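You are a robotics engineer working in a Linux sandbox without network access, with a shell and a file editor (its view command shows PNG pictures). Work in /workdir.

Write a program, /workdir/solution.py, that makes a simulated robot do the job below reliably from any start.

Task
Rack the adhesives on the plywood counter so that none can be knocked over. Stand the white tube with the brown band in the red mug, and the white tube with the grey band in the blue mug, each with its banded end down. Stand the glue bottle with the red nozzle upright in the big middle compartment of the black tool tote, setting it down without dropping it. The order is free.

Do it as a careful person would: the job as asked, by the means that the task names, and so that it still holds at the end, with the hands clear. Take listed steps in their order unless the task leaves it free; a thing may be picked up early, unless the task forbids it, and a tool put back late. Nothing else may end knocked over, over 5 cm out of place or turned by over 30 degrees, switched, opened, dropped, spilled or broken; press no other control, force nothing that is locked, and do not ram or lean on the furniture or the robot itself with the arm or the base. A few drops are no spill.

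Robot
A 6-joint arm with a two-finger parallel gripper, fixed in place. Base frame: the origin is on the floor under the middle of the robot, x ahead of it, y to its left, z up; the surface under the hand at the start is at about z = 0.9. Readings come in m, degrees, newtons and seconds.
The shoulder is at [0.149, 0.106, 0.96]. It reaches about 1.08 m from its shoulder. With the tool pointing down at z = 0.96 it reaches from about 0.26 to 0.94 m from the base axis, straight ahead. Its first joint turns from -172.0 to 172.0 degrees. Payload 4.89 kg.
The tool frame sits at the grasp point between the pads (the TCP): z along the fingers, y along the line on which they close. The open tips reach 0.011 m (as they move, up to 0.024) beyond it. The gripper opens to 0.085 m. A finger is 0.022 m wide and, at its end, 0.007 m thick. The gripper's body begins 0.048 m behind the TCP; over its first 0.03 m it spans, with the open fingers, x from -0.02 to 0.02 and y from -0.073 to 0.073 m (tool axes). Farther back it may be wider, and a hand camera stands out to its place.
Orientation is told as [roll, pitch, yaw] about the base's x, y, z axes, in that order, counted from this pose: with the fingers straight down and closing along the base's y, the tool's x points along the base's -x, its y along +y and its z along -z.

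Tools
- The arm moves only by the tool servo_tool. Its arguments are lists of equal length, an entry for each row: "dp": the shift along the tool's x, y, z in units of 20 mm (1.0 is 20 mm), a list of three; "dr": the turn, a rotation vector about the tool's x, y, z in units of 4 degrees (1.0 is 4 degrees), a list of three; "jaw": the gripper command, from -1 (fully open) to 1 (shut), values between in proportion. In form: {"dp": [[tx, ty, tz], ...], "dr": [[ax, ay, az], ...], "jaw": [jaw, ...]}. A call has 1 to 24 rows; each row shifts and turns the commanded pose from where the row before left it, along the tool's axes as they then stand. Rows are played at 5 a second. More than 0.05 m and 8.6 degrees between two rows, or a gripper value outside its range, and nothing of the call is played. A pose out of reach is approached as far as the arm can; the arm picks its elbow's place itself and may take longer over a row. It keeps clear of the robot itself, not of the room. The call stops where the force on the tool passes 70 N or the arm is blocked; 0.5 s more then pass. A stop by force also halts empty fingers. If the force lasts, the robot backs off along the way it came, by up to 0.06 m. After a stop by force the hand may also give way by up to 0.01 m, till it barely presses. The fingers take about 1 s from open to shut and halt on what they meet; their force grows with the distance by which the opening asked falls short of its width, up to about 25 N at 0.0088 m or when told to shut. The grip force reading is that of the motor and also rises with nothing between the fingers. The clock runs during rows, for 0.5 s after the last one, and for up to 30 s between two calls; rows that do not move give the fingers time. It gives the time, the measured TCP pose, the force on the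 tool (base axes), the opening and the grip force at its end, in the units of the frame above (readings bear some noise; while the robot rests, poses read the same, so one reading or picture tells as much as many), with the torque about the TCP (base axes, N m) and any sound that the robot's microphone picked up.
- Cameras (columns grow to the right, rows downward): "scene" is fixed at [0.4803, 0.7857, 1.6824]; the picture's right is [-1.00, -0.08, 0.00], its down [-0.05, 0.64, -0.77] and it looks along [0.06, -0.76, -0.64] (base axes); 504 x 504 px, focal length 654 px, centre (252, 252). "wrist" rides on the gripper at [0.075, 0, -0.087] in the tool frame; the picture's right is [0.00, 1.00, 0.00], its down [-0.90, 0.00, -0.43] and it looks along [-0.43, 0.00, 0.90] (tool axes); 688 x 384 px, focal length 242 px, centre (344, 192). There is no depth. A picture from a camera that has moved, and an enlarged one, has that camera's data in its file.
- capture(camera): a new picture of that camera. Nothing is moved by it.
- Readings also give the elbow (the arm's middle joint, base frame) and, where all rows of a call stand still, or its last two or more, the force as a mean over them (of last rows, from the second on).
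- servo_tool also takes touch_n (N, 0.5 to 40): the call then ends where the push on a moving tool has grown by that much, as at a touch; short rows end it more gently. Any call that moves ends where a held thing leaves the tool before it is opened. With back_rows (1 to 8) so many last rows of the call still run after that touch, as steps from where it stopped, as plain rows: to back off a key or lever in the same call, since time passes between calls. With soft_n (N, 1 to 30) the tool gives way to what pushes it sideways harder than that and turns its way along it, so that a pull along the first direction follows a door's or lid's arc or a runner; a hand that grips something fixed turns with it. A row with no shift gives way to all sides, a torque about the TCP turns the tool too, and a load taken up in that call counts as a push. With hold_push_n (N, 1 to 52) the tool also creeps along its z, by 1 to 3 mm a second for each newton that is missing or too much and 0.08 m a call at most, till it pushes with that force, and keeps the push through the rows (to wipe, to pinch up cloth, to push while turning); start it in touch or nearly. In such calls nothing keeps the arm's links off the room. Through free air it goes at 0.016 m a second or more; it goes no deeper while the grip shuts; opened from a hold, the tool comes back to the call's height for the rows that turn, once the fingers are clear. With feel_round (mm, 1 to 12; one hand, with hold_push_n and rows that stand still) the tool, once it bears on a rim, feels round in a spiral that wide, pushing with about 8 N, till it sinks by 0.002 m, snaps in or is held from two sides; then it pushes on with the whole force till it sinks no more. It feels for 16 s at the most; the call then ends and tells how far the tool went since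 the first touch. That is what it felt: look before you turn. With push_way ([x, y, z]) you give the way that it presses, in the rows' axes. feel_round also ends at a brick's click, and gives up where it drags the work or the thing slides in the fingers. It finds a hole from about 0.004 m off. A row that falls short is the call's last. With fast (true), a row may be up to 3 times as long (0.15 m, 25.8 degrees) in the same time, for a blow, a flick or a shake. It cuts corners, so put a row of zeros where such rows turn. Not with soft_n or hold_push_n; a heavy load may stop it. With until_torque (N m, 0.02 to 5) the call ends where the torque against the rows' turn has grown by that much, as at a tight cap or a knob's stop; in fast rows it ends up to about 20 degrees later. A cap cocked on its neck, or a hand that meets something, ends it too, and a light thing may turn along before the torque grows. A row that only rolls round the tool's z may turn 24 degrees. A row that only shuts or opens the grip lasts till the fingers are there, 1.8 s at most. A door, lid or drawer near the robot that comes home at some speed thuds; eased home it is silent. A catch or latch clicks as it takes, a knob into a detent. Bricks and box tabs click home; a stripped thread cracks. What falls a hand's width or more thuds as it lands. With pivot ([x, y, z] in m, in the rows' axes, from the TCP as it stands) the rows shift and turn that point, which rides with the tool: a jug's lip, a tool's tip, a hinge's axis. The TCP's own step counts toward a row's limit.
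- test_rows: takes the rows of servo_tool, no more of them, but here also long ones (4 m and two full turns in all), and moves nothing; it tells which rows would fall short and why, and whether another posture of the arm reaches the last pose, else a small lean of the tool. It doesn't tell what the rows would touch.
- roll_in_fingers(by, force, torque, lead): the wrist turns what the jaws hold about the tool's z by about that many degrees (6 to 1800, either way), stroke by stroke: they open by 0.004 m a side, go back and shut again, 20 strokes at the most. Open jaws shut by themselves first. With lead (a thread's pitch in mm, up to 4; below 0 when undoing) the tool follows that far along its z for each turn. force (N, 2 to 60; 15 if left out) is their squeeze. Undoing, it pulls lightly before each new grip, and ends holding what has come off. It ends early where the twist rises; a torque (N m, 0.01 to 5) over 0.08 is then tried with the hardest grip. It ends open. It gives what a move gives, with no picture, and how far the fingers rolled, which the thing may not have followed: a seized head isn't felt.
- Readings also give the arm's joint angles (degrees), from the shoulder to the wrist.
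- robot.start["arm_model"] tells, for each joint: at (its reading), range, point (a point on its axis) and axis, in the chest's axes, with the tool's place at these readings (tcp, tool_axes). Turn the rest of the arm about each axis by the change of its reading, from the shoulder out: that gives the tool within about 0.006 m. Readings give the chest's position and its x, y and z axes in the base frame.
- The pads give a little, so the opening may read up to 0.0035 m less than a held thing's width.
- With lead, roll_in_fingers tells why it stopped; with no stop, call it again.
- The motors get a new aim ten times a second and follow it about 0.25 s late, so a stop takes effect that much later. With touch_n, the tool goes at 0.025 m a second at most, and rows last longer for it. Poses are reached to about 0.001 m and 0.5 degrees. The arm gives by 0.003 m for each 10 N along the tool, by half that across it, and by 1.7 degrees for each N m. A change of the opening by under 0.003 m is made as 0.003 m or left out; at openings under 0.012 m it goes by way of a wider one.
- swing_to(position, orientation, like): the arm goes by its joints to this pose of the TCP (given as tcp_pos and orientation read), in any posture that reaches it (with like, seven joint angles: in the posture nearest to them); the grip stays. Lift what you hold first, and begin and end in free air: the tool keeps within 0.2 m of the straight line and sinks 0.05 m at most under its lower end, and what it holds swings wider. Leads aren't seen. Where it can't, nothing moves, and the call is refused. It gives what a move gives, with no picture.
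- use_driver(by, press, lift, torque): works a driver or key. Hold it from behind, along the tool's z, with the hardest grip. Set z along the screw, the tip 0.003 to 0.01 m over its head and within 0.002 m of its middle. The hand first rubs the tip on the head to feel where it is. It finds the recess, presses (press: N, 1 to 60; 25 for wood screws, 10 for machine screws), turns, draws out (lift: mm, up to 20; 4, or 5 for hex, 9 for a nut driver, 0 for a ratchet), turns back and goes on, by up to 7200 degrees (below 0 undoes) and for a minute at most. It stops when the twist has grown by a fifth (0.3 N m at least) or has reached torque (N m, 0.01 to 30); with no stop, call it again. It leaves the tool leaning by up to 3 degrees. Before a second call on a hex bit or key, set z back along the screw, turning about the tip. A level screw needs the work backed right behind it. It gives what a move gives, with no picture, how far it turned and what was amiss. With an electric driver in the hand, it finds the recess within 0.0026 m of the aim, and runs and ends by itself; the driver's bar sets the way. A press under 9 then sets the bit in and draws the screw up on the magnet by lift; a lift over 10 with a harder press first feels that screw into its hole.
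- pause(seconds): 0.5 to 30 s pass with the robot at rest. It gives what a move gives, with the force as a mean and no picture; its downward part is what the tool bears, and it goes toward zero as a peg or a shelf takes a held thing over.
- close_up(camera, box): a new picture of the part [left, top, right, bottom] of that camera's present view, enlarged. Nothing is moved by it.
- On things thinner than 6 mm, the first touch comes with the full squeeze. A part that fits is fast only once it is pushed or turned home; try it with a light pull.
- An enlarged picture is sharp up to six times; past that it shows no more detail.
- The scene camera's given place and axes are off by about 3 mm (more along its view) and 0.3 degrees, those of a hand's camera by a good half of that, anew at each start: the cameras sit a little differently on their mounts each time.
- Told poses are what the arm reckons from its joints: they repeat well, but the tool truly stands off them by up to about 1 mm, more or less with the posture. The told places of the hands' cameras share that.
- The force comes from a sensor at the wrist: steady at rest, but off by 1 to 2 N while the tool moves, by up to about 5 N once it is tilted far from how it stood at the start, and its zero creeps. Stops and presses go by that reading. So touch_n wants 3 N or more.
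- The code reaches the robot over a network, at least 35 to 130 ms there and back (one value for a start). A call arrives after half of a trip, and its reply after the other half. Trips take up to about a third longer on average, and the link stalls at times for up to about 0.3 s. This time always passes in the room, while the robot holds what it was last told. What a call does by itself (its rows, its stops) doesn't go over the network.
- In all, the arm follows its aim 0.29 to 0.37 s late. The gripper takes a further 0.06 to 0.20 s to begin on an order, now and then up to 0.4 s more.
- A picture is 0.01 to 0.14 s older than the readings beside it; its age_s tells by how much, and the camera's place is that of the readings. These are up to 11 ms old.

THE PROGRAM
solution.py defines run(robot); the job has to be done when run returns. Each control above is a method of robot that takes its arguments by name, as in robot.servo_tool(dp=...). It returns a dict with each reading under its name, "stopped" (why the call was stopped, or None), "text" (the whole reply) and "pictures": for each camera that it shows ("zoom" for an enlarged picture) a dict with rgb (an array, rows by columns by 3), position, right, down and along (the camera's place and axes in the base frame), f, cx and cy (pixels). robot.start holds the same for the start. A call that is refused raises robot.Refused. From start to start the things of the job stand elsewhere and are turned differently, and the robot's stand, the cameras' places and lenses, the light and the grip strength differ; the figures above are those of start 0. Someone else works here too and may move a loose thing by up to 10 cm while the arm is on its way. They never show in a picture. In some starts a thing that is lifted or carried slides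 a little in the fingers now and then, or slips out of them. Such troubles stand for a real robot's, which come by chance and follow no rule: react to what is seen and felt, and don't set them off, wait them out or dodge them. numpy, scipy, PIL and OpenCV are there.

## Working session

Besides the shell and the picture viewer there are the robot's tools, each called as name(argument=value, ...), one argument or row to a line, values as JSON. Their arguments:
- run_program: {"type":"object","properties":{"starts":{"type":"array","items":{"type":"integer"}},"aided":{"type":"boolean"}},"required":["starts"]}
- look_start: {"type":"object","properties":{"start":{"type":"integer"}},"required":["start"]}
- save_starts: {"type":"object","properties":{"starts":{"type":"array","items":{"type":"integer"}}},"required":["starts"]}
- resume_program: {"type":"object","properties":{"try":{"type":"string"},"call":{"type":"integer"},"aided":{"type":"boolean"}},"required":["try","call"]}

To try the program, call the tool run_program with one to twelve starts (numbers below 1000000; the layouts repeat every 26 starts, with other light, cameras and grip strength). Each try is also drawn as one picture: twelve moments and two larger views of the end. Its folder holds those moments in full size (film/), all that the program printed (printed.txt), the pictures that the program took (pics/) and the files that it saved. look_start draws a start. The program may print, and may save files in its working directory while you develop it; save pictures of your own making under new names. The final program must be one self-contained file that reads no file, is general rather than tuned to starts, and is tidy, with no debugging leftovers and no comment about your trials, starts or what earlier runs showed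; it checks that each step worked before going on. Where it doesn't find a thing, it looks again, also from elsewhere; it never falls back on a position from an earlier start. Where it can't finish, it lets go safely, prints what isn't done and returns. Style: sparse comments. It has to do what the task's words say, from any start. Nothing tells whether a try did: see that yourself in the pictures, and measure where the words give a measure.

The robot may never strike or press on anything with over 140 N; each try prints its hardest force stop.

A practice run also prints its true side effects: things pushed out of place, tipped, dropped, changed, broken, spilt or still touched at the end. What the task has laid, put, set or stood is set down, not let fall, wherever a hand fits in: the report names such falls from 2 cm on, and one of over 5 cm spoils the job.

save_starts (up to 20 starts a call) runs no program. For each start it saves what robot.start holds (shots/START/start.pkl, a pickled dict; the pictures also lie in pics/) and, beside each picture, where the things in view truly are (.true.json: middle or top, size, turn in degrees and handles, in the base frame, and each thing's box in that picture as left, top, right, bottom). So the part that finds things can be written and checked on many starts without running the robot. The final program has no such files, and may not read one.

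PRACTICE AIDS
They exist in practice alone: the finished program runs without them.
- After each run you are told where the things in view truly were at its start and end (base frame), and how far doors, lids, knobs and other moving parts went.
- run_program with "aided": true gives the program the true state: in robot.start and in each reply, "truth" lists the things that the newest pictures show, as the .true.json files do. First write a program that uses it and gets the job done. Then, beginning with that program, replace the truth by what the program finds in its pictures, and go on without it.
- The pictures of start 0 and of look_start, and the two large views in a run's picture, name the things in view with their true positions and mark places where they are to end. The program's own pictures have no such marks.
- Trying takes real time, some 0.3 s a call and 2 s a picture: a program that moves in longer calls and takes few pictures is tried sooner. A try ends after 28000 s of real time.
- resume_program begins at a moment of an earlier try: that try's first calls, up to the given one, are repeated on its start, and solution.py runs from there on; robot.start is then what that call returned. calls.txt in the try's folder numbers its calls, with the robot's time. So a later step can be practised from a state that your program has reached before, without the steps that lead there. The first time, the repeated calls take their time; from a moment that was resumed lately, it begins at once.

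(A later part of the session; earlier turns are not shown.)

```bash
cd /workdir && ls . src dev runs | head -100 && cat src/a_geom.py src/b_plan.py
```

```text
.:
dev
pics
runs
shots
solution.py
src
start0

dev:
a.png
aided_main.py
b.png
col.py
data.py
g.py
lib0.py
m0.png
m12.png
m16.png
m20.png
m24.png
m4.png
m8.png
mont.py
plan_test.py
see_test.py
world.py

runs:
003_start14
004_start24
005_start16
006_start0
006_start1
007_start1
007_start2
007_start3
007_start4
007_start5
007_start6
007_start7
007_start8
008_start10
008_start11
008_start12
008_start13
008_start14
008_start15
008_start16
008_start17
008_start18
008_start19
008_start2
008_start9

src:
a_geom.py
b_plan.py
c_see.py
d_hand.py
"""Stands two cartridges in their mugs and a glue bottle in the tool tote.

A hand pose is (x, y, z, yaw, tilt): the fingers close along a level line and
lean by tilt toward the direction yaw. Lengths are in m, angles in radians.
"""
import itertools
from dataclasses import dataclass, field, replace

import cv2
import numpy as np
from scipy.optimize import least_squares
from scipy.spatial.transform import Rotation

rad = np.radians
COUNTER = 0.9
UP = np.array([0.0, 0.0, 1.0])
OPEN = 0.085

# Round things as stacks of (from, to, radius) along their axis.
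SHAPES = {
    "tube": [(0.0, 0.208, 0.024), (0.208, 0.228, 0.007)],
    "bottle": [(0.0, 0.125, 0.03), (0.125, 0.137, 0.022), (0.137, 0.165, 0.013), (0.165, 0.185, 0.007)],
    "mug": [(0.0, 0.095, 0.039)],
}
KINDS = {"brown tube": "tube", "grey tube": "tube", "glue bottle": "bottle",
         "red mug": "mug", "blue mug": "mug", "tote": "tote"}
HOMES = {"brown tube": "red mug", "grey tube": "blue mug", "glue bottle": "tote"}
MUG_FLOOR, MUG_RIM, TOTE_FLOOR = 0.007, 0.095, 0.008

# The tote in its own frame, x from the low end to the handle's end.
TOTE_BOXES = np.array([
    [[-0.130, -0.091, 0], [-0.119, 0.091, 0.123]],
    [[0.160, -0.091, 0], [0.174, 0.091, 0.123]],
    [[-0.172, -0.062, 0], [-0.125, 0.062, 0.105]],
    [[-0.112, 0.085, 0], [0.160, 0.131, 0.105]],
    [[-0.112, -0.131, 0], [0.162, -0.085, 0.175]],
    [[0.065, -0.085, 0.235], [0.099, 0.085, 0.269]],
])
GABLE = np.array([[-0.132, 0], [0.174, 0], [0.174, 0.195], [0.115, 0.288], [0.038, 0.288], [-0.132, 0.128]])
GABLE_Y = (0.078, 0.092)


def norm(v):
    return np.sqrt((v * v).sum(-1))


def unit(v):
    return v / np.maximum(norm(v), 1e-9)[..., None]


def wrap(angle):
    return (angle + np.pi) % (2 * np.pi) - np.pi


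def heading(angle):
    return np.stack([np.cos(angle), np.sin(angle), np.zeros_like(angle)], -1)


def turn_z(angle):
    return Rotation.from_euler("z", angle).as_matrix()


def tool_axes(pose):
    cy, sy, ct, st = np.cos(pose[..., 3]), np.sin(pose[..., 3]), np.cos(pose[..., 4]), np.sin(pose[..., 4])
    x = np.stack([-ct * cy, -ct * sy, -st], -1)
    y = np.stack([-sy, cy, 0 * cy], -1)
    z = np.stack([st * cy, st * sy, -ct], -1)
    return np.stack([x, y, z], -1)


def shifted(pose, by):
    out = np.array(pose, float)
    out[..., :3] += by
    return out


def backed(pose, by):
    return shifted(pose, -by * tool_axes(pose)[..., 2])


def between(a, b, count):
    return a + (b - a) * np.linspace(0, 1, count).reshape((-1,) + (1,) * np.ndim(a))


@dataclass
class Thing:
    name: str
    foot: np.ndarray
    axis: np.ndarray = field(default_factory=UP.copy)
    yaw: float = None

    @property
    def kind(self):
        return KINDS[self.name]

    @property
    def upright(self):
        return self.axis[2] > 0.9

    def balls(self):
        """Centres and radii of balls that fill a round thing."""
        rows = [(h, r) for lo, hi, r in SHAPES[self.kind]
                for h in np.linspace(min(lo + r, (lo + hi) / 2), max(hi - r, (lo + hi) / 2), 1 + int((hi - lo) / r))]
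        heights, radii = np.array(rows).T
        return self.foot + heights[:, None] * self.axis, radii

    def distance(self, points):
        rel = points - self.foot
        if self.kind == "tote":
            return tote_distance(rel @ turn_z(self.yaw))
        along = rel @ self.axis
        across = np.sqrt(np.maximum((rel * rel).sum(-1) - along ** 2, 0))
        gaps = []
        for lo, hi, radius in SHAPES[self.kind]:
            a, b = across - radius, np.maximum(lo - along, along - hi)
            gaps.append(np.hypot(np.maximum(a, 0), np.maximum(b, 0)) + np.minimum(np.maximum(a, b), 0))
        if self.kind == "mug" and self.yaw is not None:
            gaps.append(norm(rel - 0.048 * heading(self.yaw) - 0.05 * UP) - 0.034)
        return np.min(gaps, 0)


def tote_distance(p):
    gaps = []
    for lo, hi in TOTE_BOXES:
        d = np.maximum(lo - p, p - hi)
        gaps.append(norm(np.maximum(d, 0)) + np.minimum(d.max(-1), 0))
    edges = unit(np.roll(GABLE, -1, 0) - GABLE)
    normals = np.stack([edges[:, 1], -edges[:, 0]], -1)
    a = (p[..., ::2] @ normals.T - (GABLE * normals).sum(-1)).max(-1)
    b = np.maximum(GABLE_Y[0] - abs(p[..., 1]), abs(p[..., 1]) - GABLE_Y[1])
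    gaps.append(np.hypot(np.maximum(a, 0), np.maximum(b, 0)) + np.minimum(np.maximum(a, b), 0))
    return np.min(gaps, 0)


def hand_balls(opening):
    """Balls (x, y, z, radius) in the tool frame that cover the gripper and its camera."""
    half = opening / 2
    side = [(x, half + 0.004, z, 0.007) for x in (-0.005, 0.005) for z in (0.011, -0.008)]
    side += [(0, half + 0.018, -0.038, 0.014), (0, half / 2 + 0.037, -0.063, 0.015), (0, 0.056, -0.087, 0.015),
             (0, 0.018, -0.072, 0.022), (0, 0.022, -0.097, 0.023)]
    middle = [(0, 0, z, 0.043) for z in (-0.135, -0.17, -0.205, -0.24, -0.275)]
    middle += [(-0.039, 0, -0.103, 0.022), (0.085, 0, -0.104, 0.021), (0.055, 0, -0.117, 0.013)]
    return np.array(side + [(x, -y, z, r) for x, y, z, r in side] + middle)


class Arm:
    """Closed-form posture and bulk of the arm, in the elbow-up posture it starts in."""

    def __init__(self, start):
        model = start["arm_model"]
        points = np.array(model["point"]) + start["chest position"]
        side = np.array(model["axis"][1])
        self.base = points[0]
        self.ranges = rad(np.array(model["range"])[[0, 1, 3, 4, 5, 6]])
        self.upper_side, self.fore_side, self.wrist_side = (points[[1, 3, 5]] - self.base) @ side
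        flat = points - np.outer((points - self.base) @ side, side)
        self.upper, self.fore = norm(flat[3] - flat[1]), norm(flat[4] - flat[3])
        to_tcp = np.array(model["tcp"]) + start["chest position"] - points[5]
        self.wrist = abs(to_tcp @ np.cross(model["axis"][6], side))
        self.hand = to_tcp @ np.array(model["axis"][6])

    def posture(self, poses):
        """Spare travel of the tightest joint, and the links' balls, for each pose."""
        axes = tool_axes(poses)
        x, z = axes[..., 0], axes[..., 2]
        centre = poses[..., :3] - self.hand * z - self.base
        radius = np.maximum(norm(centre[..., :2]), 1e-6)
        q1 = np.arctan2(centre[..., 1], centre[..., 0]) - np.arcsin(np.minimum(self.wrist_side / radius, 1))
        ahead, side = heading(q1), heading(q1 + np.pi / 2)
        link = unit(np.cross(z, side))
        wrist = centre - self.wrist * link
        r, h = (wrist * ahead).sum(-1), wrist[..., 2]
        bend = (r * r + h * h - self.upper ** 2 - self.fore ** 2) / (2 * self.upper * self.fore)
        q3 = np.arccos(np.clip(bend, -1, 1))
        q2 = np.arctan2(r, h) - np.arctan2(self.fore * np.sin(q3), self.upper + self.fore * np.cos(q3))
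        q4 = q2 + q3 + np.arctan2(link[..., 2], (link * ahead).sum(-1))
        q5 = np.arccos(np.clip((z * side).sum(-1), -1, 1))
        q6 = np.arctan2((np.cross(x, link) * z).sum(-1), -(link * x).sum(-1))
        q = np.stack([q1, q2, q3, q4, q5, q6], -1)
        spare = np.minimum(q - self.ranges[:, 0], self.ranges[:, 1] - q).min(-1) - rad(10)
        spare = np.min([spare, rad(60) - abs(q5 - np.pi / 2), q2 + rad(65), rad(95) - abs(q1),
                        5 * (radius - 0.19)], 0) - np.maximum(bend - 1, 0)

        elbow = self.upper * (ahead * np.sin(q2)[..., None] + UP * np.cos(q2)[..., None])
        tip = wrist - (self.wrist_side - self.fore_side) * side
        fore = elbow + self.fore_side * side
        balls = [(elbow * t + self.upper_side * side, 0.052) for t in np.linspace(0.25, 0.87, 6)]
        balls += [(elbow + s * side, 0.064) for s in (0.0, 0.05, 0.1, 0.15)]
        balls += [(fore + (tip - fore) * t, 0.044) for t in np.linspace(0.15, 1, 9)]
        balls += [(tip + s * side, 0.044) for s in (-0.025, 0.04, 0.08)]
        balls += [(wrist + s * link, 0.044) for s in (-0.025, 0.015, 0.055)]
        return spare, np.stack([c for c, _ in balls], -2) + self.base, np.array([r for _, r in balls])

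    def bulk(self, poses, opening):
        spare, centres, radii = self.posture(poses)
        hand = hand_balls(opening)
        placed = poses[..., None, :3] + hand[:, :3] @ np.swapaxes(tool_axes(poses), -1, -2)
        return spare, np.concatenate([centres, placed], -2), np.concatenate([radii, hand[:, 3]])

    def clearance(self, poses, things, opening=OPEN, load=None, ignore=()):
        """Least gap of arm, hand and load to the things; negative out of reach.

        The load is a thing in the tool frame; it may touch what ignore names.
        """
        spare, centres, radii = self.bulk(poses, opening)
        gap = (centres[..., 2] - radii - COUNTER).min(-1) + 0.01
        links = len(radii) - len(hand_balls(opening))
        own = centres[..., :links - 9, :]
        for k in (links, -2, -4):
            gap = np.minimum(gap, (norm(own - centres[..., k, None, :]) - radii[:links - 9] - radii[k]).min(-1))
        for thing in things:
            gap = np.minimum(gap, (thing.distance(centres) - radii).min(-1))
        if load is not None:
            local, sizes = load.balls()
            local = np.vstack([local, load.foot + 0.012 * load.axis])
            sizes = np.append(sizes, sizes[0])
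            held = poses[..., None, :3] + local @ np.swapaxes(tool_axes(poses), -1, -2)
            gap = np.minimum(gap, (norm(held[..., :2] - self.base[:2]) - 0.17).min(-1))
            for thing in things:
                if thing.name not in ignore:
                    gap = np.minimum(gap, (thing.distance(held) - sizes).min(-1))
            if "counter" not in ignore:
                gap = np.minimum(gap, (held[..., 2] - sizes - COUNTER).min(-1) + 0.015)
        return np.where(spare < 0, np.minimum(gap, spare * 0.1 - 0.001), gap)


ROOMY = 0.035
BACK_OFF = 0.12
TOTE_OPENING = 0.074


@dataclass
class Leg:
    """A pose at which to take or leave a thing, with the pose in free air that goes with it."""
    pose: np.ndarray
    clear: np.ndarray
    gap: float
    cost: float


def load_for(name, lean, height):
    """A thing in the tool frame, gripped at this height; it stands upright at tilt = lean."""
    axis = np.array([-np.sin(lean), 0, -np.cos(lean)])
    return Thing(name, np.array([0, 0, 0.003]) - height * axis, axis)


def lean_of(load):
    return np.arctan2(-load.axis[0], -load.axis[2])


def grips(thing):
    """The ways to hold a thing, each with a cost."""
    if not thing.upright:
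        height = 0.135 if thing.kind == "tube" else 0.09
        return [(load_for(thing.name, rad(s * a), height), 0.002 * a + 0.1 * (s < 0))
                for a in (58, 65, 75, 90) for s in (1, -1)]
    if thing.kind == "tube":
        return [(load_for(thing.name, rad(a), 0.182), 0.004 * a) for a in (0, 10, 20, 30, 40, 50, 60)]
    return [(load_for(thing.name, rad(a), 0.102), 0.004 * (a - 37)) for a in (37, 45, 52, 58, 64, 70)]


def poses_for(load, foot, yaws, tilt):
    poses = np.zeros((len(yaws), 5))
    poses[:, 3], poses[:, 4] = yaws, tilt
    poses[:, :3] = foot - tool_axes(poses) @ load.foot
    return poses


def carried(load, pose):
    axes = tool_axes(pose)
    return Thing(load.name, pose[:3] + axes @ load.foot, axes @ load.axis)


def gap_cost(gap):
    return 2 * (np.maximum(ROOMY - gap, 0) / ROOMY) ** 2 + np.where(gap < 0.004, 50 - 100 * gap, 0)


class Planner:
    def __init__(self, arm):
        self.arm = arm
        self.random = np.random.default_rng(0)

    def bearing(self, point):
        return np.arctan2(point[1] - self.arm.base[1], point[0] - self.arm.base[0])

    def best(self, poses, clear, gap, extra):
        strain = np.maximum(rad(15) - self.arm.posture(np.stack([poses, clear]))[0].min(0), 0)
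        cost = gap_cost(gap) + strain + extra
        k = np.argmin(cost)
        return Leg(poses[k], clear[k], gap[k], cost[k])

    def take(self, thing, load, world, near=None):
        """The best way to come at a thing for this grip and lift it."""
        others = [t for t in world.values() if t.name != thing.name]
        lean, bearing = lean_of(load), self.bearing(thing.foot)
        if thing.upright:
            yaws, tilt = bearing + rad(np.arange(-120, 121, 10)), lean
            if near is not None:
                yaws = np.append(yaws, near)
        else:
            yaw = np.arctan2(thing.axis[1], thing.axis[0]) + np.pi * (lean < 0)
            yaws, tilt = np.array([bearing + wrap(yaw - bearing)]), lean - np.sign(lean) * np.pi / 2
        poses = poses_for(load, thing.foot, yaws, tilt)
        lifted = shifted(poses, 0.025 * UP - 0.008 * heading(bearing))
        gap = self.arm.clearance(between(poses, backed(poses, BACK_OFF), 5), others).min(0)
        gap = np.minimum(gap, self.arm.clearance(lifted, others, 0.06))
        extra = 0.25 * (yaws - bearing) ** 2
        if near is not None:
            extra = extra + 0.3 * (abs(yaws - near) > 0.02)
        return self.best(poses, lifted, gap, extra)

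    def leave(self, load, spots, yaws, rise, world, ignore, opening=OPEN, tilt=None, extra=0):
        """The best way to lower a load by rise onto one of the spots and withdraw."""
        others = [t for t in world.values() if t.name != load.name]
        tilt = lean_of(load) if tilt is None else tilt
        poses = poses_for(load, spots, yaws, tilt)
        above = shifted(poses, rise * UP)
        width = 2 * SHAPES[load.kind][0][2]
        gap = self.arm.clearance(between(poses, above, 6), others, width, load, ignore + ("counter",)).min(0)
        gap = np.minimum(gap, self.arm.clearance(between(poses, backed(poses, BACK_OFF), 5), others, opening).min(0))
        return self.best(poses, above, gap, extra)

    def to_home(self, load, world, near=None):
        home = world[HOMES[load.name]]
        bearing = self.bearing(home.foot)
        if home.kind == "mug":
            yaws = bearing + rad(np.arange(-120, 121, 10))
            extra = 0.25 * (yaws - bearing) ** 2
            if near is not None:
                yaws, extra = np.append(yaws, near), np.append(extra, 0.25 * (near - bearing) ** 2 - 0.3)
            return self.leave(load, home.foot + MUG_FLOOR * UP, yaws, 0.11, world, (home.name,), extra=extra)
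        along, turn = np.array(list(itertools.product(np.arange(-0.07, 0.011, 0.01), rad([0, -8, 8, 180])))).T
        spots = home.foot + along[:, None] * heading(home.yaw) + TOTE_FLOOR * UP
        yaws = bearing + wrap(home.yaw + turn - bearing)
        leg = self.leave(load, spots, yaws, 0.145, world, (), TOTE_OPENING, extra=2 * abs(along + 0.055))
        leg.cost -= min(gap_cost(leg.gap), gap_cost(0.012))
        return leg

    def to_counter(self, load, world, spots, lying=False):
        """The best way to leave a load on free counter, to take it again with another grip."""
        turns = rad([0] if lying else [0, -30, 30, -60, 60, 150, -150])
        spots, turns = np.repeat(spots, len(turns), 0), np.tile(turns, len(spots))
        bearings = self.bearing(spots.T)
        extra = 0.25 * turns ** 2 + 3 * abs(norm(spots[:, :2] - self.arm.base[:2]) - 0.68) + 0.5 * abs(bearings)
        if not lying:
            return self.leave(load, spots, bearings + turns, 0.04, world, (), extra=extra)
        lean = lean_of(load)
        yaws = bearings + rad(100) * (lean < 0)
        feet = spots + SHAPES[load.kind][0][2] * UP - 0.1 * np.sign(lean) * heading(yaws)
        return self.leave(load, feet, yaws, 0.04, world, (), tilt=lean - np.sign(lean) * np.pi / 2, extra=extra)

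    def move_for(self, name, world):
        """Cost, grip and way in for one thing, and whether that grip gets it home."""
        thing = world[name]
        options, again = [], None
        for load, cost in grips(thing):
            take = self.take(thing, load, world)
            options.append((cost + take.cost + self.to_home(load, world).cost, load, take, True))
            if take.cost < 50:
                if again is None:
                    upright = Thing(name, thing.foot)
                    again = min(c + self.to_home(other, world).cost for other, c in grips(upright))
                options.append((cost + take.cost + again + 1.2 + (abs(lean_of(load)) > rad(70)), load, take, False))
        return min(options, key=lambda option: option[0])

    def homed(self, name, world):
        home = world[HOMES[name]]
        offset = -0.055 * heading(home.yaw) if home.kind == "tote" else 0
        return Thing(name, home.foot + offset + MUG_FLOOR * UP)

    def order(self, names, world):
        """The order in which the things are least in each other's way."""
        costs = {}

        def cost(done, name):
            if (done, name) not in costs:
                then = {**world, **{n: self.homed(n, world) for n in done}}
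                costs[done, name] = self.move_for(name, then)[0]
            return costs[done, name]

        def total(order):
            return sum(cost(frozenset(order[:k]), name) * (1 - 0.01 * k) for k, name in enumerate(order))

        best = min(itertools.permutations(names), key=total)
        return best, total(best)

    def route(self, start, goal, things, opening=OPEN, load=None):
        """Waypoints from start to goal that keep clear of the things, or None."""
        def judge(paths):
            stretches = [between(paths[:, k], paths[:, k + 1], 13) for k in range(paths.shape[1] - 1)]
            poses = np.concatenate(stretches)
            steps = norm(np.diff(poses, axis=0) * [1, 1, 1, 0.15, 0.15])
            gaps = self.arm.clearance(poses, things, opening, load)
            tight = np.maximum(0.06 - gaps, 0) ** 2
            if load is not None:
                foot = poses[..., 2] + tool_axes(poses)[..., 2, :] @ load.foot
                tight += 0.1 * np.maximum(COUNTER + 0.09 - foot, 0) ** 2
            return steps.sum(0) + 5000 * (steps * (tight[1:] + tight[:-1]) / 2).sum(0) + 10 * (gaps.min(0) < least)

        least = min(0.015, self.arm.clearance(np.stack([start, goal]), things, opening, load).min() - 0.003)
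        spread = np.array([0.1, 0.1, 0.06, 0.3, 0.2 * (load is None)])
        inward = [np.append(-heading(self.bearing(p)), [0, 0]) for p in (start, goal)]
        paths = [between(start, goal, 4)]
        for top, pull in itertools.product(max(start[2], goal[2]) + np.array([0, 0.05, 0.12, 0.2]), (0, 0.06, 0.15)):
            vias = [np.r_[p[:2], top, p[3:]] + pull * way for p, way in zip((start, goal), inward)]
            paths.append([start, *vias, goal])
        paths = np.array(paths)
        costs = judge(paths)
        for attempt in range(16):
            if attempt >= 4 and costs.min() < 10:
                break
            fresh = paths[self.random.choice(np.argsort(costs)[:4], 24)]
            scale = self.random.uniform(0.15, 1.0 + 0.1 * attempt, (24, 2, 1))
            fresh[:, 1:3] += self.random.normal(size=(24, 2, 5)) * spread * scale
            paths, costs = np.concatenate([paths, fresh]), np.concatenate([costs, judge(fresh)])
        best = paths[np.argmin(costs)]
        simpler = [best[[0, 3]], best[[0, 1, 3]], best[[0, 2, 3]], best]
        ranks = [judge(np.array([self.subdivided(path)]))[0] + 0.04 * len(path) for path in simpler]
        return simpler[np.argmin(ranks)][1:] if min(ranks) < 10 else None

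    @staticmethod
    def subdivided(path):
        return np.concatenate([between(a, b, 4)[:3] for a, b in zip(path, path[1:])] + [path[-1:]])
```

```bash
cd /workdir && cat src/c_see.py src/d_hand.py
```

```text
# Coloured zones: colour, from, to, radius at either end.
BANDS = {
    "brown tube": [("brown", 0.007, 0.079, 0.024, 0.024)],
    "grey tube": [("grey", 0.007, 0.079, 0.024, 0.024)],
    "glue bottle": [("blue", 0.02, 0.054, 0.03, 0.03), ("red", 0.151, 0.185, 0.0108, 0.003)],
    "red mug": [("red", 0.004, 0.094, 0.039, 0.039)],
    "blue mug": [("blue", 0.004, 0.094, 0.039, 0.039)],
}
WHITE_PARTS = {"tube": (0.1, 0.195), "bottle": (0.065, 0.12)}
SEEN = 0.5


def ramp(value, zero, one):
    return np.clip((value - zero) / (one - zero), 0, 1)


class View:
    """A picture, with its colours taken relative to the counter's."""

    def __init__(self, picture, camera, white=1.0, body=None, shift=(0, 0)):
        self.camera = camera
        self.position = np.array(picture["position"], float)
        self.axes = np.array([picture["right"], picture["down"], picture["along"]], float)
        self.f = picture["f"]
        self.centre = np.array([picture["cx"], picture["cy"]]) - 0.5 + shift
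        self.rgb = cv2.GaussianBlur((picture["rgb"] / white).astype(np.float32), (0, 0), 0.7)
        self.size = np.array(self.rgb.shape[1::-1])
        self.body = np.zeros((0, 3)), np.zeros(0)
        if body is not None:
            apart = norm(body[0] - self.position) > body[1] + 0.015
            self.body = body[0][apart], body[1][apart]
        r, g, b = np.moveaxis(self.rgb, -1, 0)
        light = np.maximum((r + g + b) / 3, 0.15)
        warm, cold = (r - g) / light, (b - g) / light
        plain = ramp(abs(warm) + abs(cold), 0.4, 0.25)
        self.maps = {
            "red": ramp(warm + cold, 0.12, 0.7),
            "blue": ramp(cold - warm, 0.2, 0.5) * ramp(light, 0.15, 0.22),
            "brown": ramp(-cold, 0.05, 0.25) * ramp(abs(warm + cold), 0.35, 0.18),
            "grey": ramp(light, 0.92, 0.7) * ramp(light, 0.25, 0.4) * ramp(cold - warm, 0.02, 0.08) * plain,
            "pale": ramp(light, 0.5, 0.7) * plain,
            "black": ramp(light, 0.33, 0.25) * plain,
            "dark": ramp(light, 0.65, 0.4) * ramp(warm - cold, 0.1, 0.0) * ramp(cold - warm, 0.6, 0.4),
        }

    def project(self, points):
        local = (points - self.position) @ self.axes.T
        return self.centre + self.f * local[..., :2] / np.maximum(local[..., 2:], 1e-3)

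    def frames(self, pixels, margin=1):
        return ((pixels >= margin) & (pixels <= self.size - 1 - margin)).all(-1)

    def sample(self, image, pixels):
        pixels = np.clip(pixels, 0, self.size - 1.001)
        u, v = pixels[..., 0].astype(int), pixels[..., 1].astype(int)
        a, b = pixels[..., 0] - u, pixels[..., 1] - v
        if image.ndim == 3:
            a, b = a[..., None], b[..., None]
        return (image[v, u] * (1 - a) + image[v, u + 1] * a) * (1 - b) + \
            (image[v + 1, u] * (1 - a) + image[v + 1, u + 1] * a) * b

    def clear(self, points, things):
        return self.frames(self.project(points)) & in_sight(points, self.position, self.body, things)

    def error(self, point):
        """How far off the camera's mounting may put a point."""
        distance = norm(point - self.position)
        return 0.001 + 0.005 * distance if self.camera == "wrist" else 0.003 + 0.005 * distance


def in_sight(points, eye, body, things):
    """Whether the line from each point to the eye is free of the robot and the things."""
    balls = [body] + [t.balls() for t in things if t.kind != "tote"]
    centres, radii = np.concatenate([c for c, _ in balls]) - eye, np.concatenate([r for _, r in balls])
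    rays, lengths = unit(points - eye), norm(points - eye)
    along = rays @ centres.T
    hit = (along > 0) & (along < lengths[..., None]) & ((centres ** 2).sum(-1) - along ** 2 < radii ** 2)
    free = ~hit.any(-1)
    for tote in (t for t in things if t.kind == "tote"):
        middle = tote.foot + 0.13 * UP - eye
        near = free & ((middle ** 2).sum() - (rays @ middle) ** 2 < 0.26 ** 2)
        steps = np.minimum(np.arange(0.015, 0.55, 0.016), lengths[near][:, None])
        free[near] = tote.distance(points[near][:, None] - steps[..., None] * rays[near][:, None]).min(-1) > 0.003
    return free


def counter_colour(views, spots):
    colours = np.concatenate([v.sample(v.rgb, v.project(spots))[v.clear(spots, [])] for v in views])
    light = colours.mean(1)
    colours = colours[light > 0.7 * np.percentile(light, 95)]
    return np.median(colours[colours.mean(1) >= np.percentile(colours.mean(1), 30)], 0)


def on_surface(eye, feet, axes, rows):
    """Points (height, radius, angle) on round things, the angle counted from the side facing the eye."""
    feet, axes = feet[..., None, :], axes[..., None, :]
    front = eye - feet
    front = unit(front - (front * axes).sum(-1, keepdims=True) * axes)
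    height, radius, angle = (column[:, None] for column in np.asarray(rows).T)
    return feet + height * axes + radius * (np.cos(angle) * front + np.sin(angle) * np.cross(axes, front))


def band_probes(band):
    """Places on a band, and places just off it."""
    _, lo, hi, r0, r1 = band
    levels = [(lo + t * (hi - lo), r0 + t * (r1 - r0)) for t in (0.2, 0.5, 0.8)]
    angles = rad([-48, -22, 0, 22, 48])
    inside = [(h, r, a) for h, r in levels for a in (angles if r0 > 0.02 else angles[1:4])]
    outside = [(h, r + 0.008, a) for h, r in levels for a in rad([-90, 90])]
    outside += [(h, r, a) for h, r in ((lo - 0.014, r0 + 0.004), (hi + 0.014, r1 - 0.003)) for a in angles[::2]]
    return inside, outside


def match(name, feet, axes, views, things):
    """How well each placing fits the pictures (0 to 1), and how much of it they show."""
    total, weight = np.zeros(len(feet)), np.zeros(len(feet))
    for view in views:
        distance = norm(view.position - feet)
        across = norm(np.cross(view.position - feet, axes))
        white = 1.0
        if KINDS[name] in WHITE_PARTS:
            rows = [(h, 0.02, 0) for h in np.linspace(*WHITE_PARTS[KINDS[name]], 4)]
            points = on_surface(view.position, feet, axes, rows)
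            pale = view.sample(view.maps["pale"], view.project(points))
            white = 1 - 0.8 * ((1 - pale) * view.clear(points, things)).mean(-1)
        for band in BANDS[name]:
            colour, lo, hi, radius, _ = band
            inside, outside = band_probes(band)
            points = on_surface(view.position, feet, axes, inside + outside)
            pixels, count = view.project(points), len(inside)
            value = view.sample(view.maps[colour], pixels)
            shown = view.clear(points, things) * (1 - view.sample(view.maps["black"], pixels))
            means = [(value * shown)[:, part].sum(-1) / np.maximum(shown[:, part].sum(-1), 0.5)
                     for part in (slice(count), slice(count, None))]
            thickness = (hi - lo) * view.f * np.maximum(across - radius, 0) / distance ** 2
            share = shown[:, :count].mean(-1) * ramp(thickness, 1, 7) * min(radius / 0.02, 1)
            total += share * (means[0] - means[1]) * white
            weight += share
    return total / (weight + 0.1), weight


def placings(name, centres, yaws):
    """Feet and axes for a thing whose first band is at each of the centres: upright, or lying along each yaw."""
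    if yaws is None:
        return centres, np.tile(UP, (len(centres), 1))
    _, lo, hi, radius, _ = BANDS[name][0]
    axes = np.tile(heading(yaws), (len(centres), 1))
    return np.repeat(centres, len(yaws), 0) + radius * UP - (lo + hi) / 2 * axes, axes


def grid(centre, reach, step):
    offsets = np.arange(-reach, reach + step / 2, step)
    return np.array(centre) + [(x, y, 0) for x in offsets for y in offsets]


def best_placing(name, feet, axes, views, things):
    parts = [match(name, feet[k:k + 500], axes[k:k + 500], views, things) for k in range(0, len(feet), 500)]
    scores, weights = np.concatenate(parts, 1)
    k = np.argmax(scores * (1 - 0.25 / (1 + weights)))
    return Thing(name, feet[k], axes[k]), scores[k], weights[k]


def polish(thing, views, things, reach=0.012):
    """The best placing close to a given one."""
    if thing.upright:
        feet, axes = placings(thing.name, grid(thing.foot, reach, 0.003), None)
    else:
        _, lo, hi, radius, _ = BANDS[thing.name][0]
        centre = thing.foot - radius * UP + (lo + hi) / 2 * thing.axis
        yaws = np.arctan2(thing.axis[1], thing.axis[0]) + rad(np.arange(-12, 13, 4))
        feet, axes = placings(thing.name, grid(centre, reach, 0.004), yaws)
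    return best_placing(thing.name, feet, axes, views, things)


def search(name, centres, views, things, lying=False):
    """The best placing of a thing at any of the centres, with its match and how much of it shows."""
    colour, lo, hi, radius, _ = BANDS[name][0]
    middles = centres + (radius if lying else (lo + hi) / 2) * UP
    likely = np.zeros(len(centres), bool)
    for view in views:
        pixels = view.project(middles + (not lying) * radius * unit((view.position - middles) * [1, 1, 0]))
        likely |= view.frames(pixels) & (view.sample(view.maps[colour], pixels) > 0.6)
        if KINDS[name] == "bottle" and not lying:
            pixels = view.project(centres + 0.16 * UP)
            likely |= view.frames(pixels) & (view.sample(view.maps["red"], pixels) > 0.3)
    for thing in things:
        likely &= thing.distance(middles) > 0.6 * radius
    if not likely.any():
        return None, 0.0, 0.0
    feet, axes = placings(name, centres[likely], rad(np.arange(0, 360, 20)) if lying else None)
    if lying:
        rough = np.concatenate([match(name, feet[k:k + 2000], axes[k:k + 2000], views, [])[0]
                                for k in range(0, len(feet), 2000)])
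        keep = np.argsort(-rough)[:1500]
        feet, axes = feet[keep], axes[keep]
    return polish(best_placing(name, feet, axes, views, things)[0], views, things)


def band_outline(thing, view, band):
    """Points round the part of a band that the camera sees, and their outward directions in the picture."""
    _, lo, hi, r0, r1 = band
    across = norm(np.cross(view.position - thing.foot, thing.axis))
    if across < 1.15 * r0:
        return np.zeros((0, 3)), np.zeros((0, 2))
    rise = (view.position - thing.foot) @ thing.axis - lo
    edge = np.arccos(np.clip((r0 + (r1 - r0) * rise / (hi - lo)) / across, -0.95, 0.95))
    corners = np.array([(lo, r0, -edge), (lo, r0, edge), (hi, r1, edge), (hi, r1, -edge)])
    shares = np.linspace(0.08, 0.92, 12 if r0 > 0.02 else 4)[:, None, None]
    spans = np.roll(corners, -1, 0) - corners
    points, onward = (on_surface(view.position, thing.foot, thing.axis, (corners + t * spans).reshape(-1, 3))
                      for t in (shares, shares + 0.01))
    tangents = unit(view.project(onward) - view.project(points))
    return points, tangents[:, ::-1] * [-1, 1]


def box_corners(lo, hi):
    return np.array(list(itertools.product(*zip(lo, hi))))


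def tote_parts():
    boxes = [((-0.128, -0.091, 0), (0.172, 0.091, 0.121)), ((-0.169, -0.06, 0.005), (-0.125, 0.06, 0.1)),
             ((-0.11, 0.085, 0.005), (0.15, 0.129, 0.099)), ((-0.11, -0.13, 0.005), (0.158, -0.085, 0.118)),
             ((0.068, -0.055, 0.238), (0.096, 0.055, 0.266))]
    gables = [np.array([(x, side * y, z) for x, z in GABLE * 0.99 for y in (0.08, 0.09)]) for side in (1, -1)]
    return [box_corners(lo, hi) for lo, hi in boxes] + gables


TOTE_PARTS = tote_parts()


def tote_mask(tote, view, scale=1):
    mask = np.zeros(view.size[::-1] // scale, np.uint8)
    axes = turn_z(tote.yaw)
    for part in TOTE_PARTS:
        points = tote.foot + part @ axes.T
        if ((points - view.position) @ view.axes[2]).min() > 0.02:
            pixels = (view.project(points) + 0.5) / scale - 0.5
            cv2.fillConvexPoly(mask, cv2.convexHull((8 * pixels).astype(np.int32)), 1, shift=3)
    return mask


def tote_outline(tote, view):
    """Points on those edges of the tote that bound it in the picture, and their outward directions."""
    ends = [(a, b) for part in TOTE_PARTS[:4] for a, b in itertools.combinations(part, 2) if (a != b).sum() == 1]
    ends += [(a, b) for part in TOTE_PARTS[5:] for a, b in zip(part, np.roll(part, 2, 0))]
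    rows = [(a + (b - a) * t, b - a) for a, b in ends for t in np.arange(0.01, norm(b - a) - 0.008, 0.012) / norm(b - a)]
    points, ways = np.swapaxes(rows, 0, 1) @ turn_z(tote.yaw).T
    points = points + tote.foot
    pixels = view.project(points)
    normals = unit(view.project(points + 0.01 * ways) - pixels)[:, ::-1] * [-1, 1]
    mask = tote_mask(tote, view).astype(np.float32)
    ahead, behind = (view.sample(mask, pixels + s * 1.8 * normals) for s in (1, -1))
    keep = abs(ahead - behind) > 0.7
    return points[keep], (normals * np.sign(behind - ahead)[:, None])[keep]


def tote_match(tote, views, things):
    """How much darker the tote's outline is inside than outside (0 to 1), and how much of it shows."""
    total = weight = 0.0
    for view in views:
        points, normals = tote_outline(tote, view)
        pixels, shown = view.project(points), view.clear(points, things)
        step = normals * (1.5 + 0.008 * view.f / norm(points - view.position))[:, None]
        inner, outer = (view.sample(view.maps["dark"], pixels + s * step) for s in (-1, 1))
        total, weight = total + (inner - outer)[shown].sum() / 80, weight + shown.sum() / 80
    return total / (weight + 0.1), weight


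def search_tote(centres, views):
    probes = np.array([(x, y, z) for x in (-0.07, 0, 0.07) for y in (-0.07, 0, 0.07) for z in (0.02, 0.1)])
    ring = 0.24 * heading(rad(np.arange(0, 360, 20)))
    means = []
    for offsets, colour in ((probes, "dark"), (ring, "pale")):
        points = centres[:, None] + offsets
        shown = np.array([view.clear(points, []) for view in views])
        values = np.array([view.sample(view.maps[colour], view.project(points)) for view in views])
        means.append((values * shown).sum((0, 2)) / (shown.sum((0, 2)) + 0.3 * len(offsets)))
    seed = centres[np.argmax(means[0] * np.minimum(means[1], 0.4))]

    darkness = []
    for view in views:
        size = tuple(view.size // 3)
        dark = cv2.resize(view.maps["dark"][:size[1] * 3, :size[0] * 3], size, interpolation=cv2.INTER_AREA) - 0.5
        for centre, radius in zip(*view.body):
            depth = (centre - view.position) @ view.axes[2]
            if depth > 0.02 and norm(centre - view.position) < 2.5 * depth:
                u, v = view.project(centre) / 3
                cv2.circle(dark, (int(u), int(v)), int(radius * view.f / depth / 3) + 2, 0, -1)
        darkness.append(dark * norm(view.position - seed) ** 2 / view.f ** 2)

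    def cover(state):
        tote = Thing("tote", np.array([state[0], state[1], COUNTER]), yaw=state[2])
        return sum(float((tote_mask(tote, view, 3) * dark).sum()) for view, dark in zip(views, darkness))

    def climb(state, steps):
        for step in steps:
            moves = np.vstack([np.zeros(3), np.diag([step, step, 5 * step]), -np.diag([step, step, 5 * step])])
            for _ in range(5):
                k = np.argmax([cover(state + move) for move in moves])
                if k == 0:
                    break
                state = state + moves[k]
        return state

    starts = [climb(np.array([seed[0], seed[1], yaw]), [0.03]) for yaw in rad(np.arange(0, 360, 45))]
    x, y, yaw = max((climb(s, [0.015, 0.006]) for s in sorted(starts, key=cover)[-3:]), key=cover)
    return Thing("tote", np.array([x, y, COUNTER]), yaw=wrap(yaw))


def edges(thing, view, things, reach):
    """Outline points of a thing, how far out along their normals the picture has its edges, and how surely."""
    if thing.kind == "tote":
        outlines = [("dark", *tote_outline(thing, view))]
    else:
        outlines = [(band[0], *band_outline(thing, view, band)) for band in BANDS[thing.name]]
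    found = []
    for colour, points, normals in outlines:
        keep = view.clear(points, things) & view.frames(view.project(points), 4)
        points, normals = points[keep], normals[keep]
        span = int(np.clip(2 * reach * view.f / norm(thing.foot - view.position), 5, 30))
        offsets = np.arange(-span - 4, span + 5) / 2
        pixels = view.project(points)[:, None] + offsets[:, None] * normals[:, None]
        rgb, member = view.sample(view.rgb, pixels), view.sample(view.maps[colour], pixels)
        change = norm(rgb[:, 6:-2] - rgb[:, 2:-6])
        strength = change * member[:, :-8] * (1 - 0.9 * member[:, 8:])
        offsets = offsets[4:-4]
        peak = np.argmax(strength * (1 - 0.3 * abs(offsets) / offsets[-1]), 1)
        close = abs(offsets - offsets[peak][:, None]) <= 1.6
        top = np.maximum(change - 0.7 * (change * close).max(1, keepdims=True), 0) * close + 1e-9
        sure = ramp(strength[np.arange(len(peak)), peak], 0.03, 0.2)
        found.append((points, normals, (top * offsets).sum(1) / top.sum(1), sure))
    return [np.concatenate(column) for column in zip(*found)]


def fit(thing, views, things, ways, spreads, pivot=None, spin=UP, prior=None):
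    """Moves a thing along the ways and about spin till its outline lies on the pictures' edges.

    spreads tell how far it is likely to be from the prior: one for each way, and one for the turn.
    """
    pivot = thing.foot if pivot is None else pivot
    ways = np.array(ways, float)
    moved = np.append(ways @ (thing.foot - prior.foot), 0) if prior else np.zeros(len(ways) + 1)
    for reach in (0.012, 0.007, 0.004, 0.004):
        rows, misses, weights = [np.zeros((0, len(moved)))], [[]], [[]]
        for view in views:
            points, normals, offsets, sure = edges(thing, view, things, reach)
            motions = [np.tile(way, (len(points), 1)) for way in ways] + [np.cross(spin, points - pivot)]
            metres = norm(points - view.position) / view.f
            slopes = [((view.project(points + 1e-4 * m) - view.project(points)) * normals).sum(-1) for m in motions]
            rows.append(np.transpose(slopes) * 1e4 * metres[:, None])
            misses.append(offsets * metres)
            weights.append(sure / view.error(points) ** 2 / 6)
        rows, misses, weights = np.concatenate(rows), np.concatenate(misses), np.concatenate(weights)
        stiffness, step = np.diag(np.array(spreads) ** -2.0), np.zeros(len(moved))
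        for scale in (0.006, 0.003, 0.002, 0.0015):
            robust = weights / (1 + ((misses - rows @ step) / scale) ** 2)
            step = np.linalg.solve(rows.T * robust @ rows + stiffness, rows.T * robust @ misses - stiffness @ moved)
        moved += step
        turn = Rotation.from_rotvec(step[-1] * spin).as_matrix()
        thing = replace(thing, foot=pivot + turn @ (thing.foot - pivot) + step[:-1] @ ways, axis=turn @ thing.axis)
        if thing.kind == "tote":
            thing.yaw += step[-1]
        pivot = pivot + step[:-1] @ ways
    return thing


def fit_on_counter(thing, views, things, prior=None):
    spread = 0.008 if prior else 0.05
    turn = 1e-6 if thing.upright and thing.kind != "tote" else 0.2
    return fit(thing, views, things, np.eye(3)[:2], [spread, spread, turn], prior=prior)


def handle_yaw(mug, views, things):
    yaws = rad(np.arange(0, 360, 10))
    loop = np.array([(0.055, 0.08), (0.068, 0.068), (0.072, 0.052), (0.066, 0.035), (0.053, 0.024)])
    points = mug.foot + heading(yaws)[:, None] * loop[:, :1] + loop[:, 1:] * UP
    total = np.zeros(len(yaws))
    for view in views:
        value = view.sample(view.maps[BANDS[mug.name][0][0]], view.project(points)) - 0.5
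        towards = unit(view.position - points)
        beside = Thing(mug.name, mug.foot).distance(points[..., None, :] + towards[..., None, :] * np.arange(-0.12, 0.12, 0.01)[:, None])
        total += (value * view.clear(points, things) * (beside.min(-1) > 0)).sum(-1)
    return yaws[np.argmax(total)]


class Hand:
    """Moves the tool and keeps the newest readings."""

    def __init__(self, robot):
        self.robot = robot
        self.reading = robot.start
        self.jaw = -1.0

    @property
    def axes(self):
        turn = Rotation.from_euler("xyz", self.reading["orientation"], degrees=True).as_matrix()
        return turn @ np.diag([-1.0, 1.0, -1.0])

    @property
    def pose(self):
        x, y, z = self.reading["tcp_pos"]
        axes, bearing = self.axes, np.arctan2(y, x)
        yaw = bearing + wrap(np.arctan2(-axes[0, 1], axes[1, 1]) - bearing)
        return np.array([x, y, z, yaw, np.arctan2(-axes[2, 0], -axes[2, 2])])

    @property
    def width(self):
        return self.reading["grip_width"]

    def play(self, poses, **options):
        """Passes through the poses, a row for each; tells why it stopped, if it did."""
        for first in range(0, len(poses), 24):
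            at, axes, dp, dr = self.pose[:3], self.axes, [], []
            for pose in poses[first:first + 24]:
                to = tool_axes(pose)
                dp.append(((pose[:3] - at) @ axes / 0.02).tolist())
                dr.append((Rotation.from_matrix(axes.T @ to).as_rotvec(degrees=True) / 4).tolist())
                at, axes = pose[:3], to
            self.reading = self.robot.servo_tool(dp=dp, dr=dr, jaw=[self.jaw] * len(dp), **options)
            if self.reading["stopped"]:
                return self.reading["stopped"]
        return None

    def glide(self, goal, step=0.03):
        """A straight move that starts and ends softly."""
        start = self.pose
        rows = max(norm(goal[:3] - start[:3]) / step, norm(goal[3:] - start[3:]) / rad(6))
        parts = int(rows / 20) + 1
        count = int(np.ceil(rows / parts)) + 3
        speed = np.minimum(np.minimum(np.arange(1, count + 1), np.arange(count, 0, -1)), 3.0)
        share = np.cumsum(speed)[:, None] / speed.sum()
        stops = between(start, goal, parts + 1)
        for a, b in zip(stops, stops[1:]):
            why = self.play(a + (b - a) * share)
            if why:
                return why
        return None

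    def settle(self, goal):
        for _ in range(2):
            error = goal - self.pose
            if norm(error[:3]) < 0.0012 and norm(error[3:]) < rad(0.5) or norm(error[:3]) > 0.03:
                break
            self.play([goal, goal])

    def feel(self, goal, step, force):
        """A straight move that ends at a touch."""
        start = self.pose
        count = int(np.ceil(norm(goal[:3] - start[:3]) / step))
        return self.play(between(start, goal, max(count, 1) + 1)[1:], touch_n=force)

    def grip(self, opening):
        self.jaw = float(np.clip(1 - 2 * opening / OPEN, -1, 1))
        self.reading = self.robot.servo_tool(dp=[[0, 0, 0]], dr=[[0, 0, 0]], jaw=[self.jaw])

    def rest(self, seconds=0.5):
        self.reading = self.robot.pause(seconds=seconds)
```

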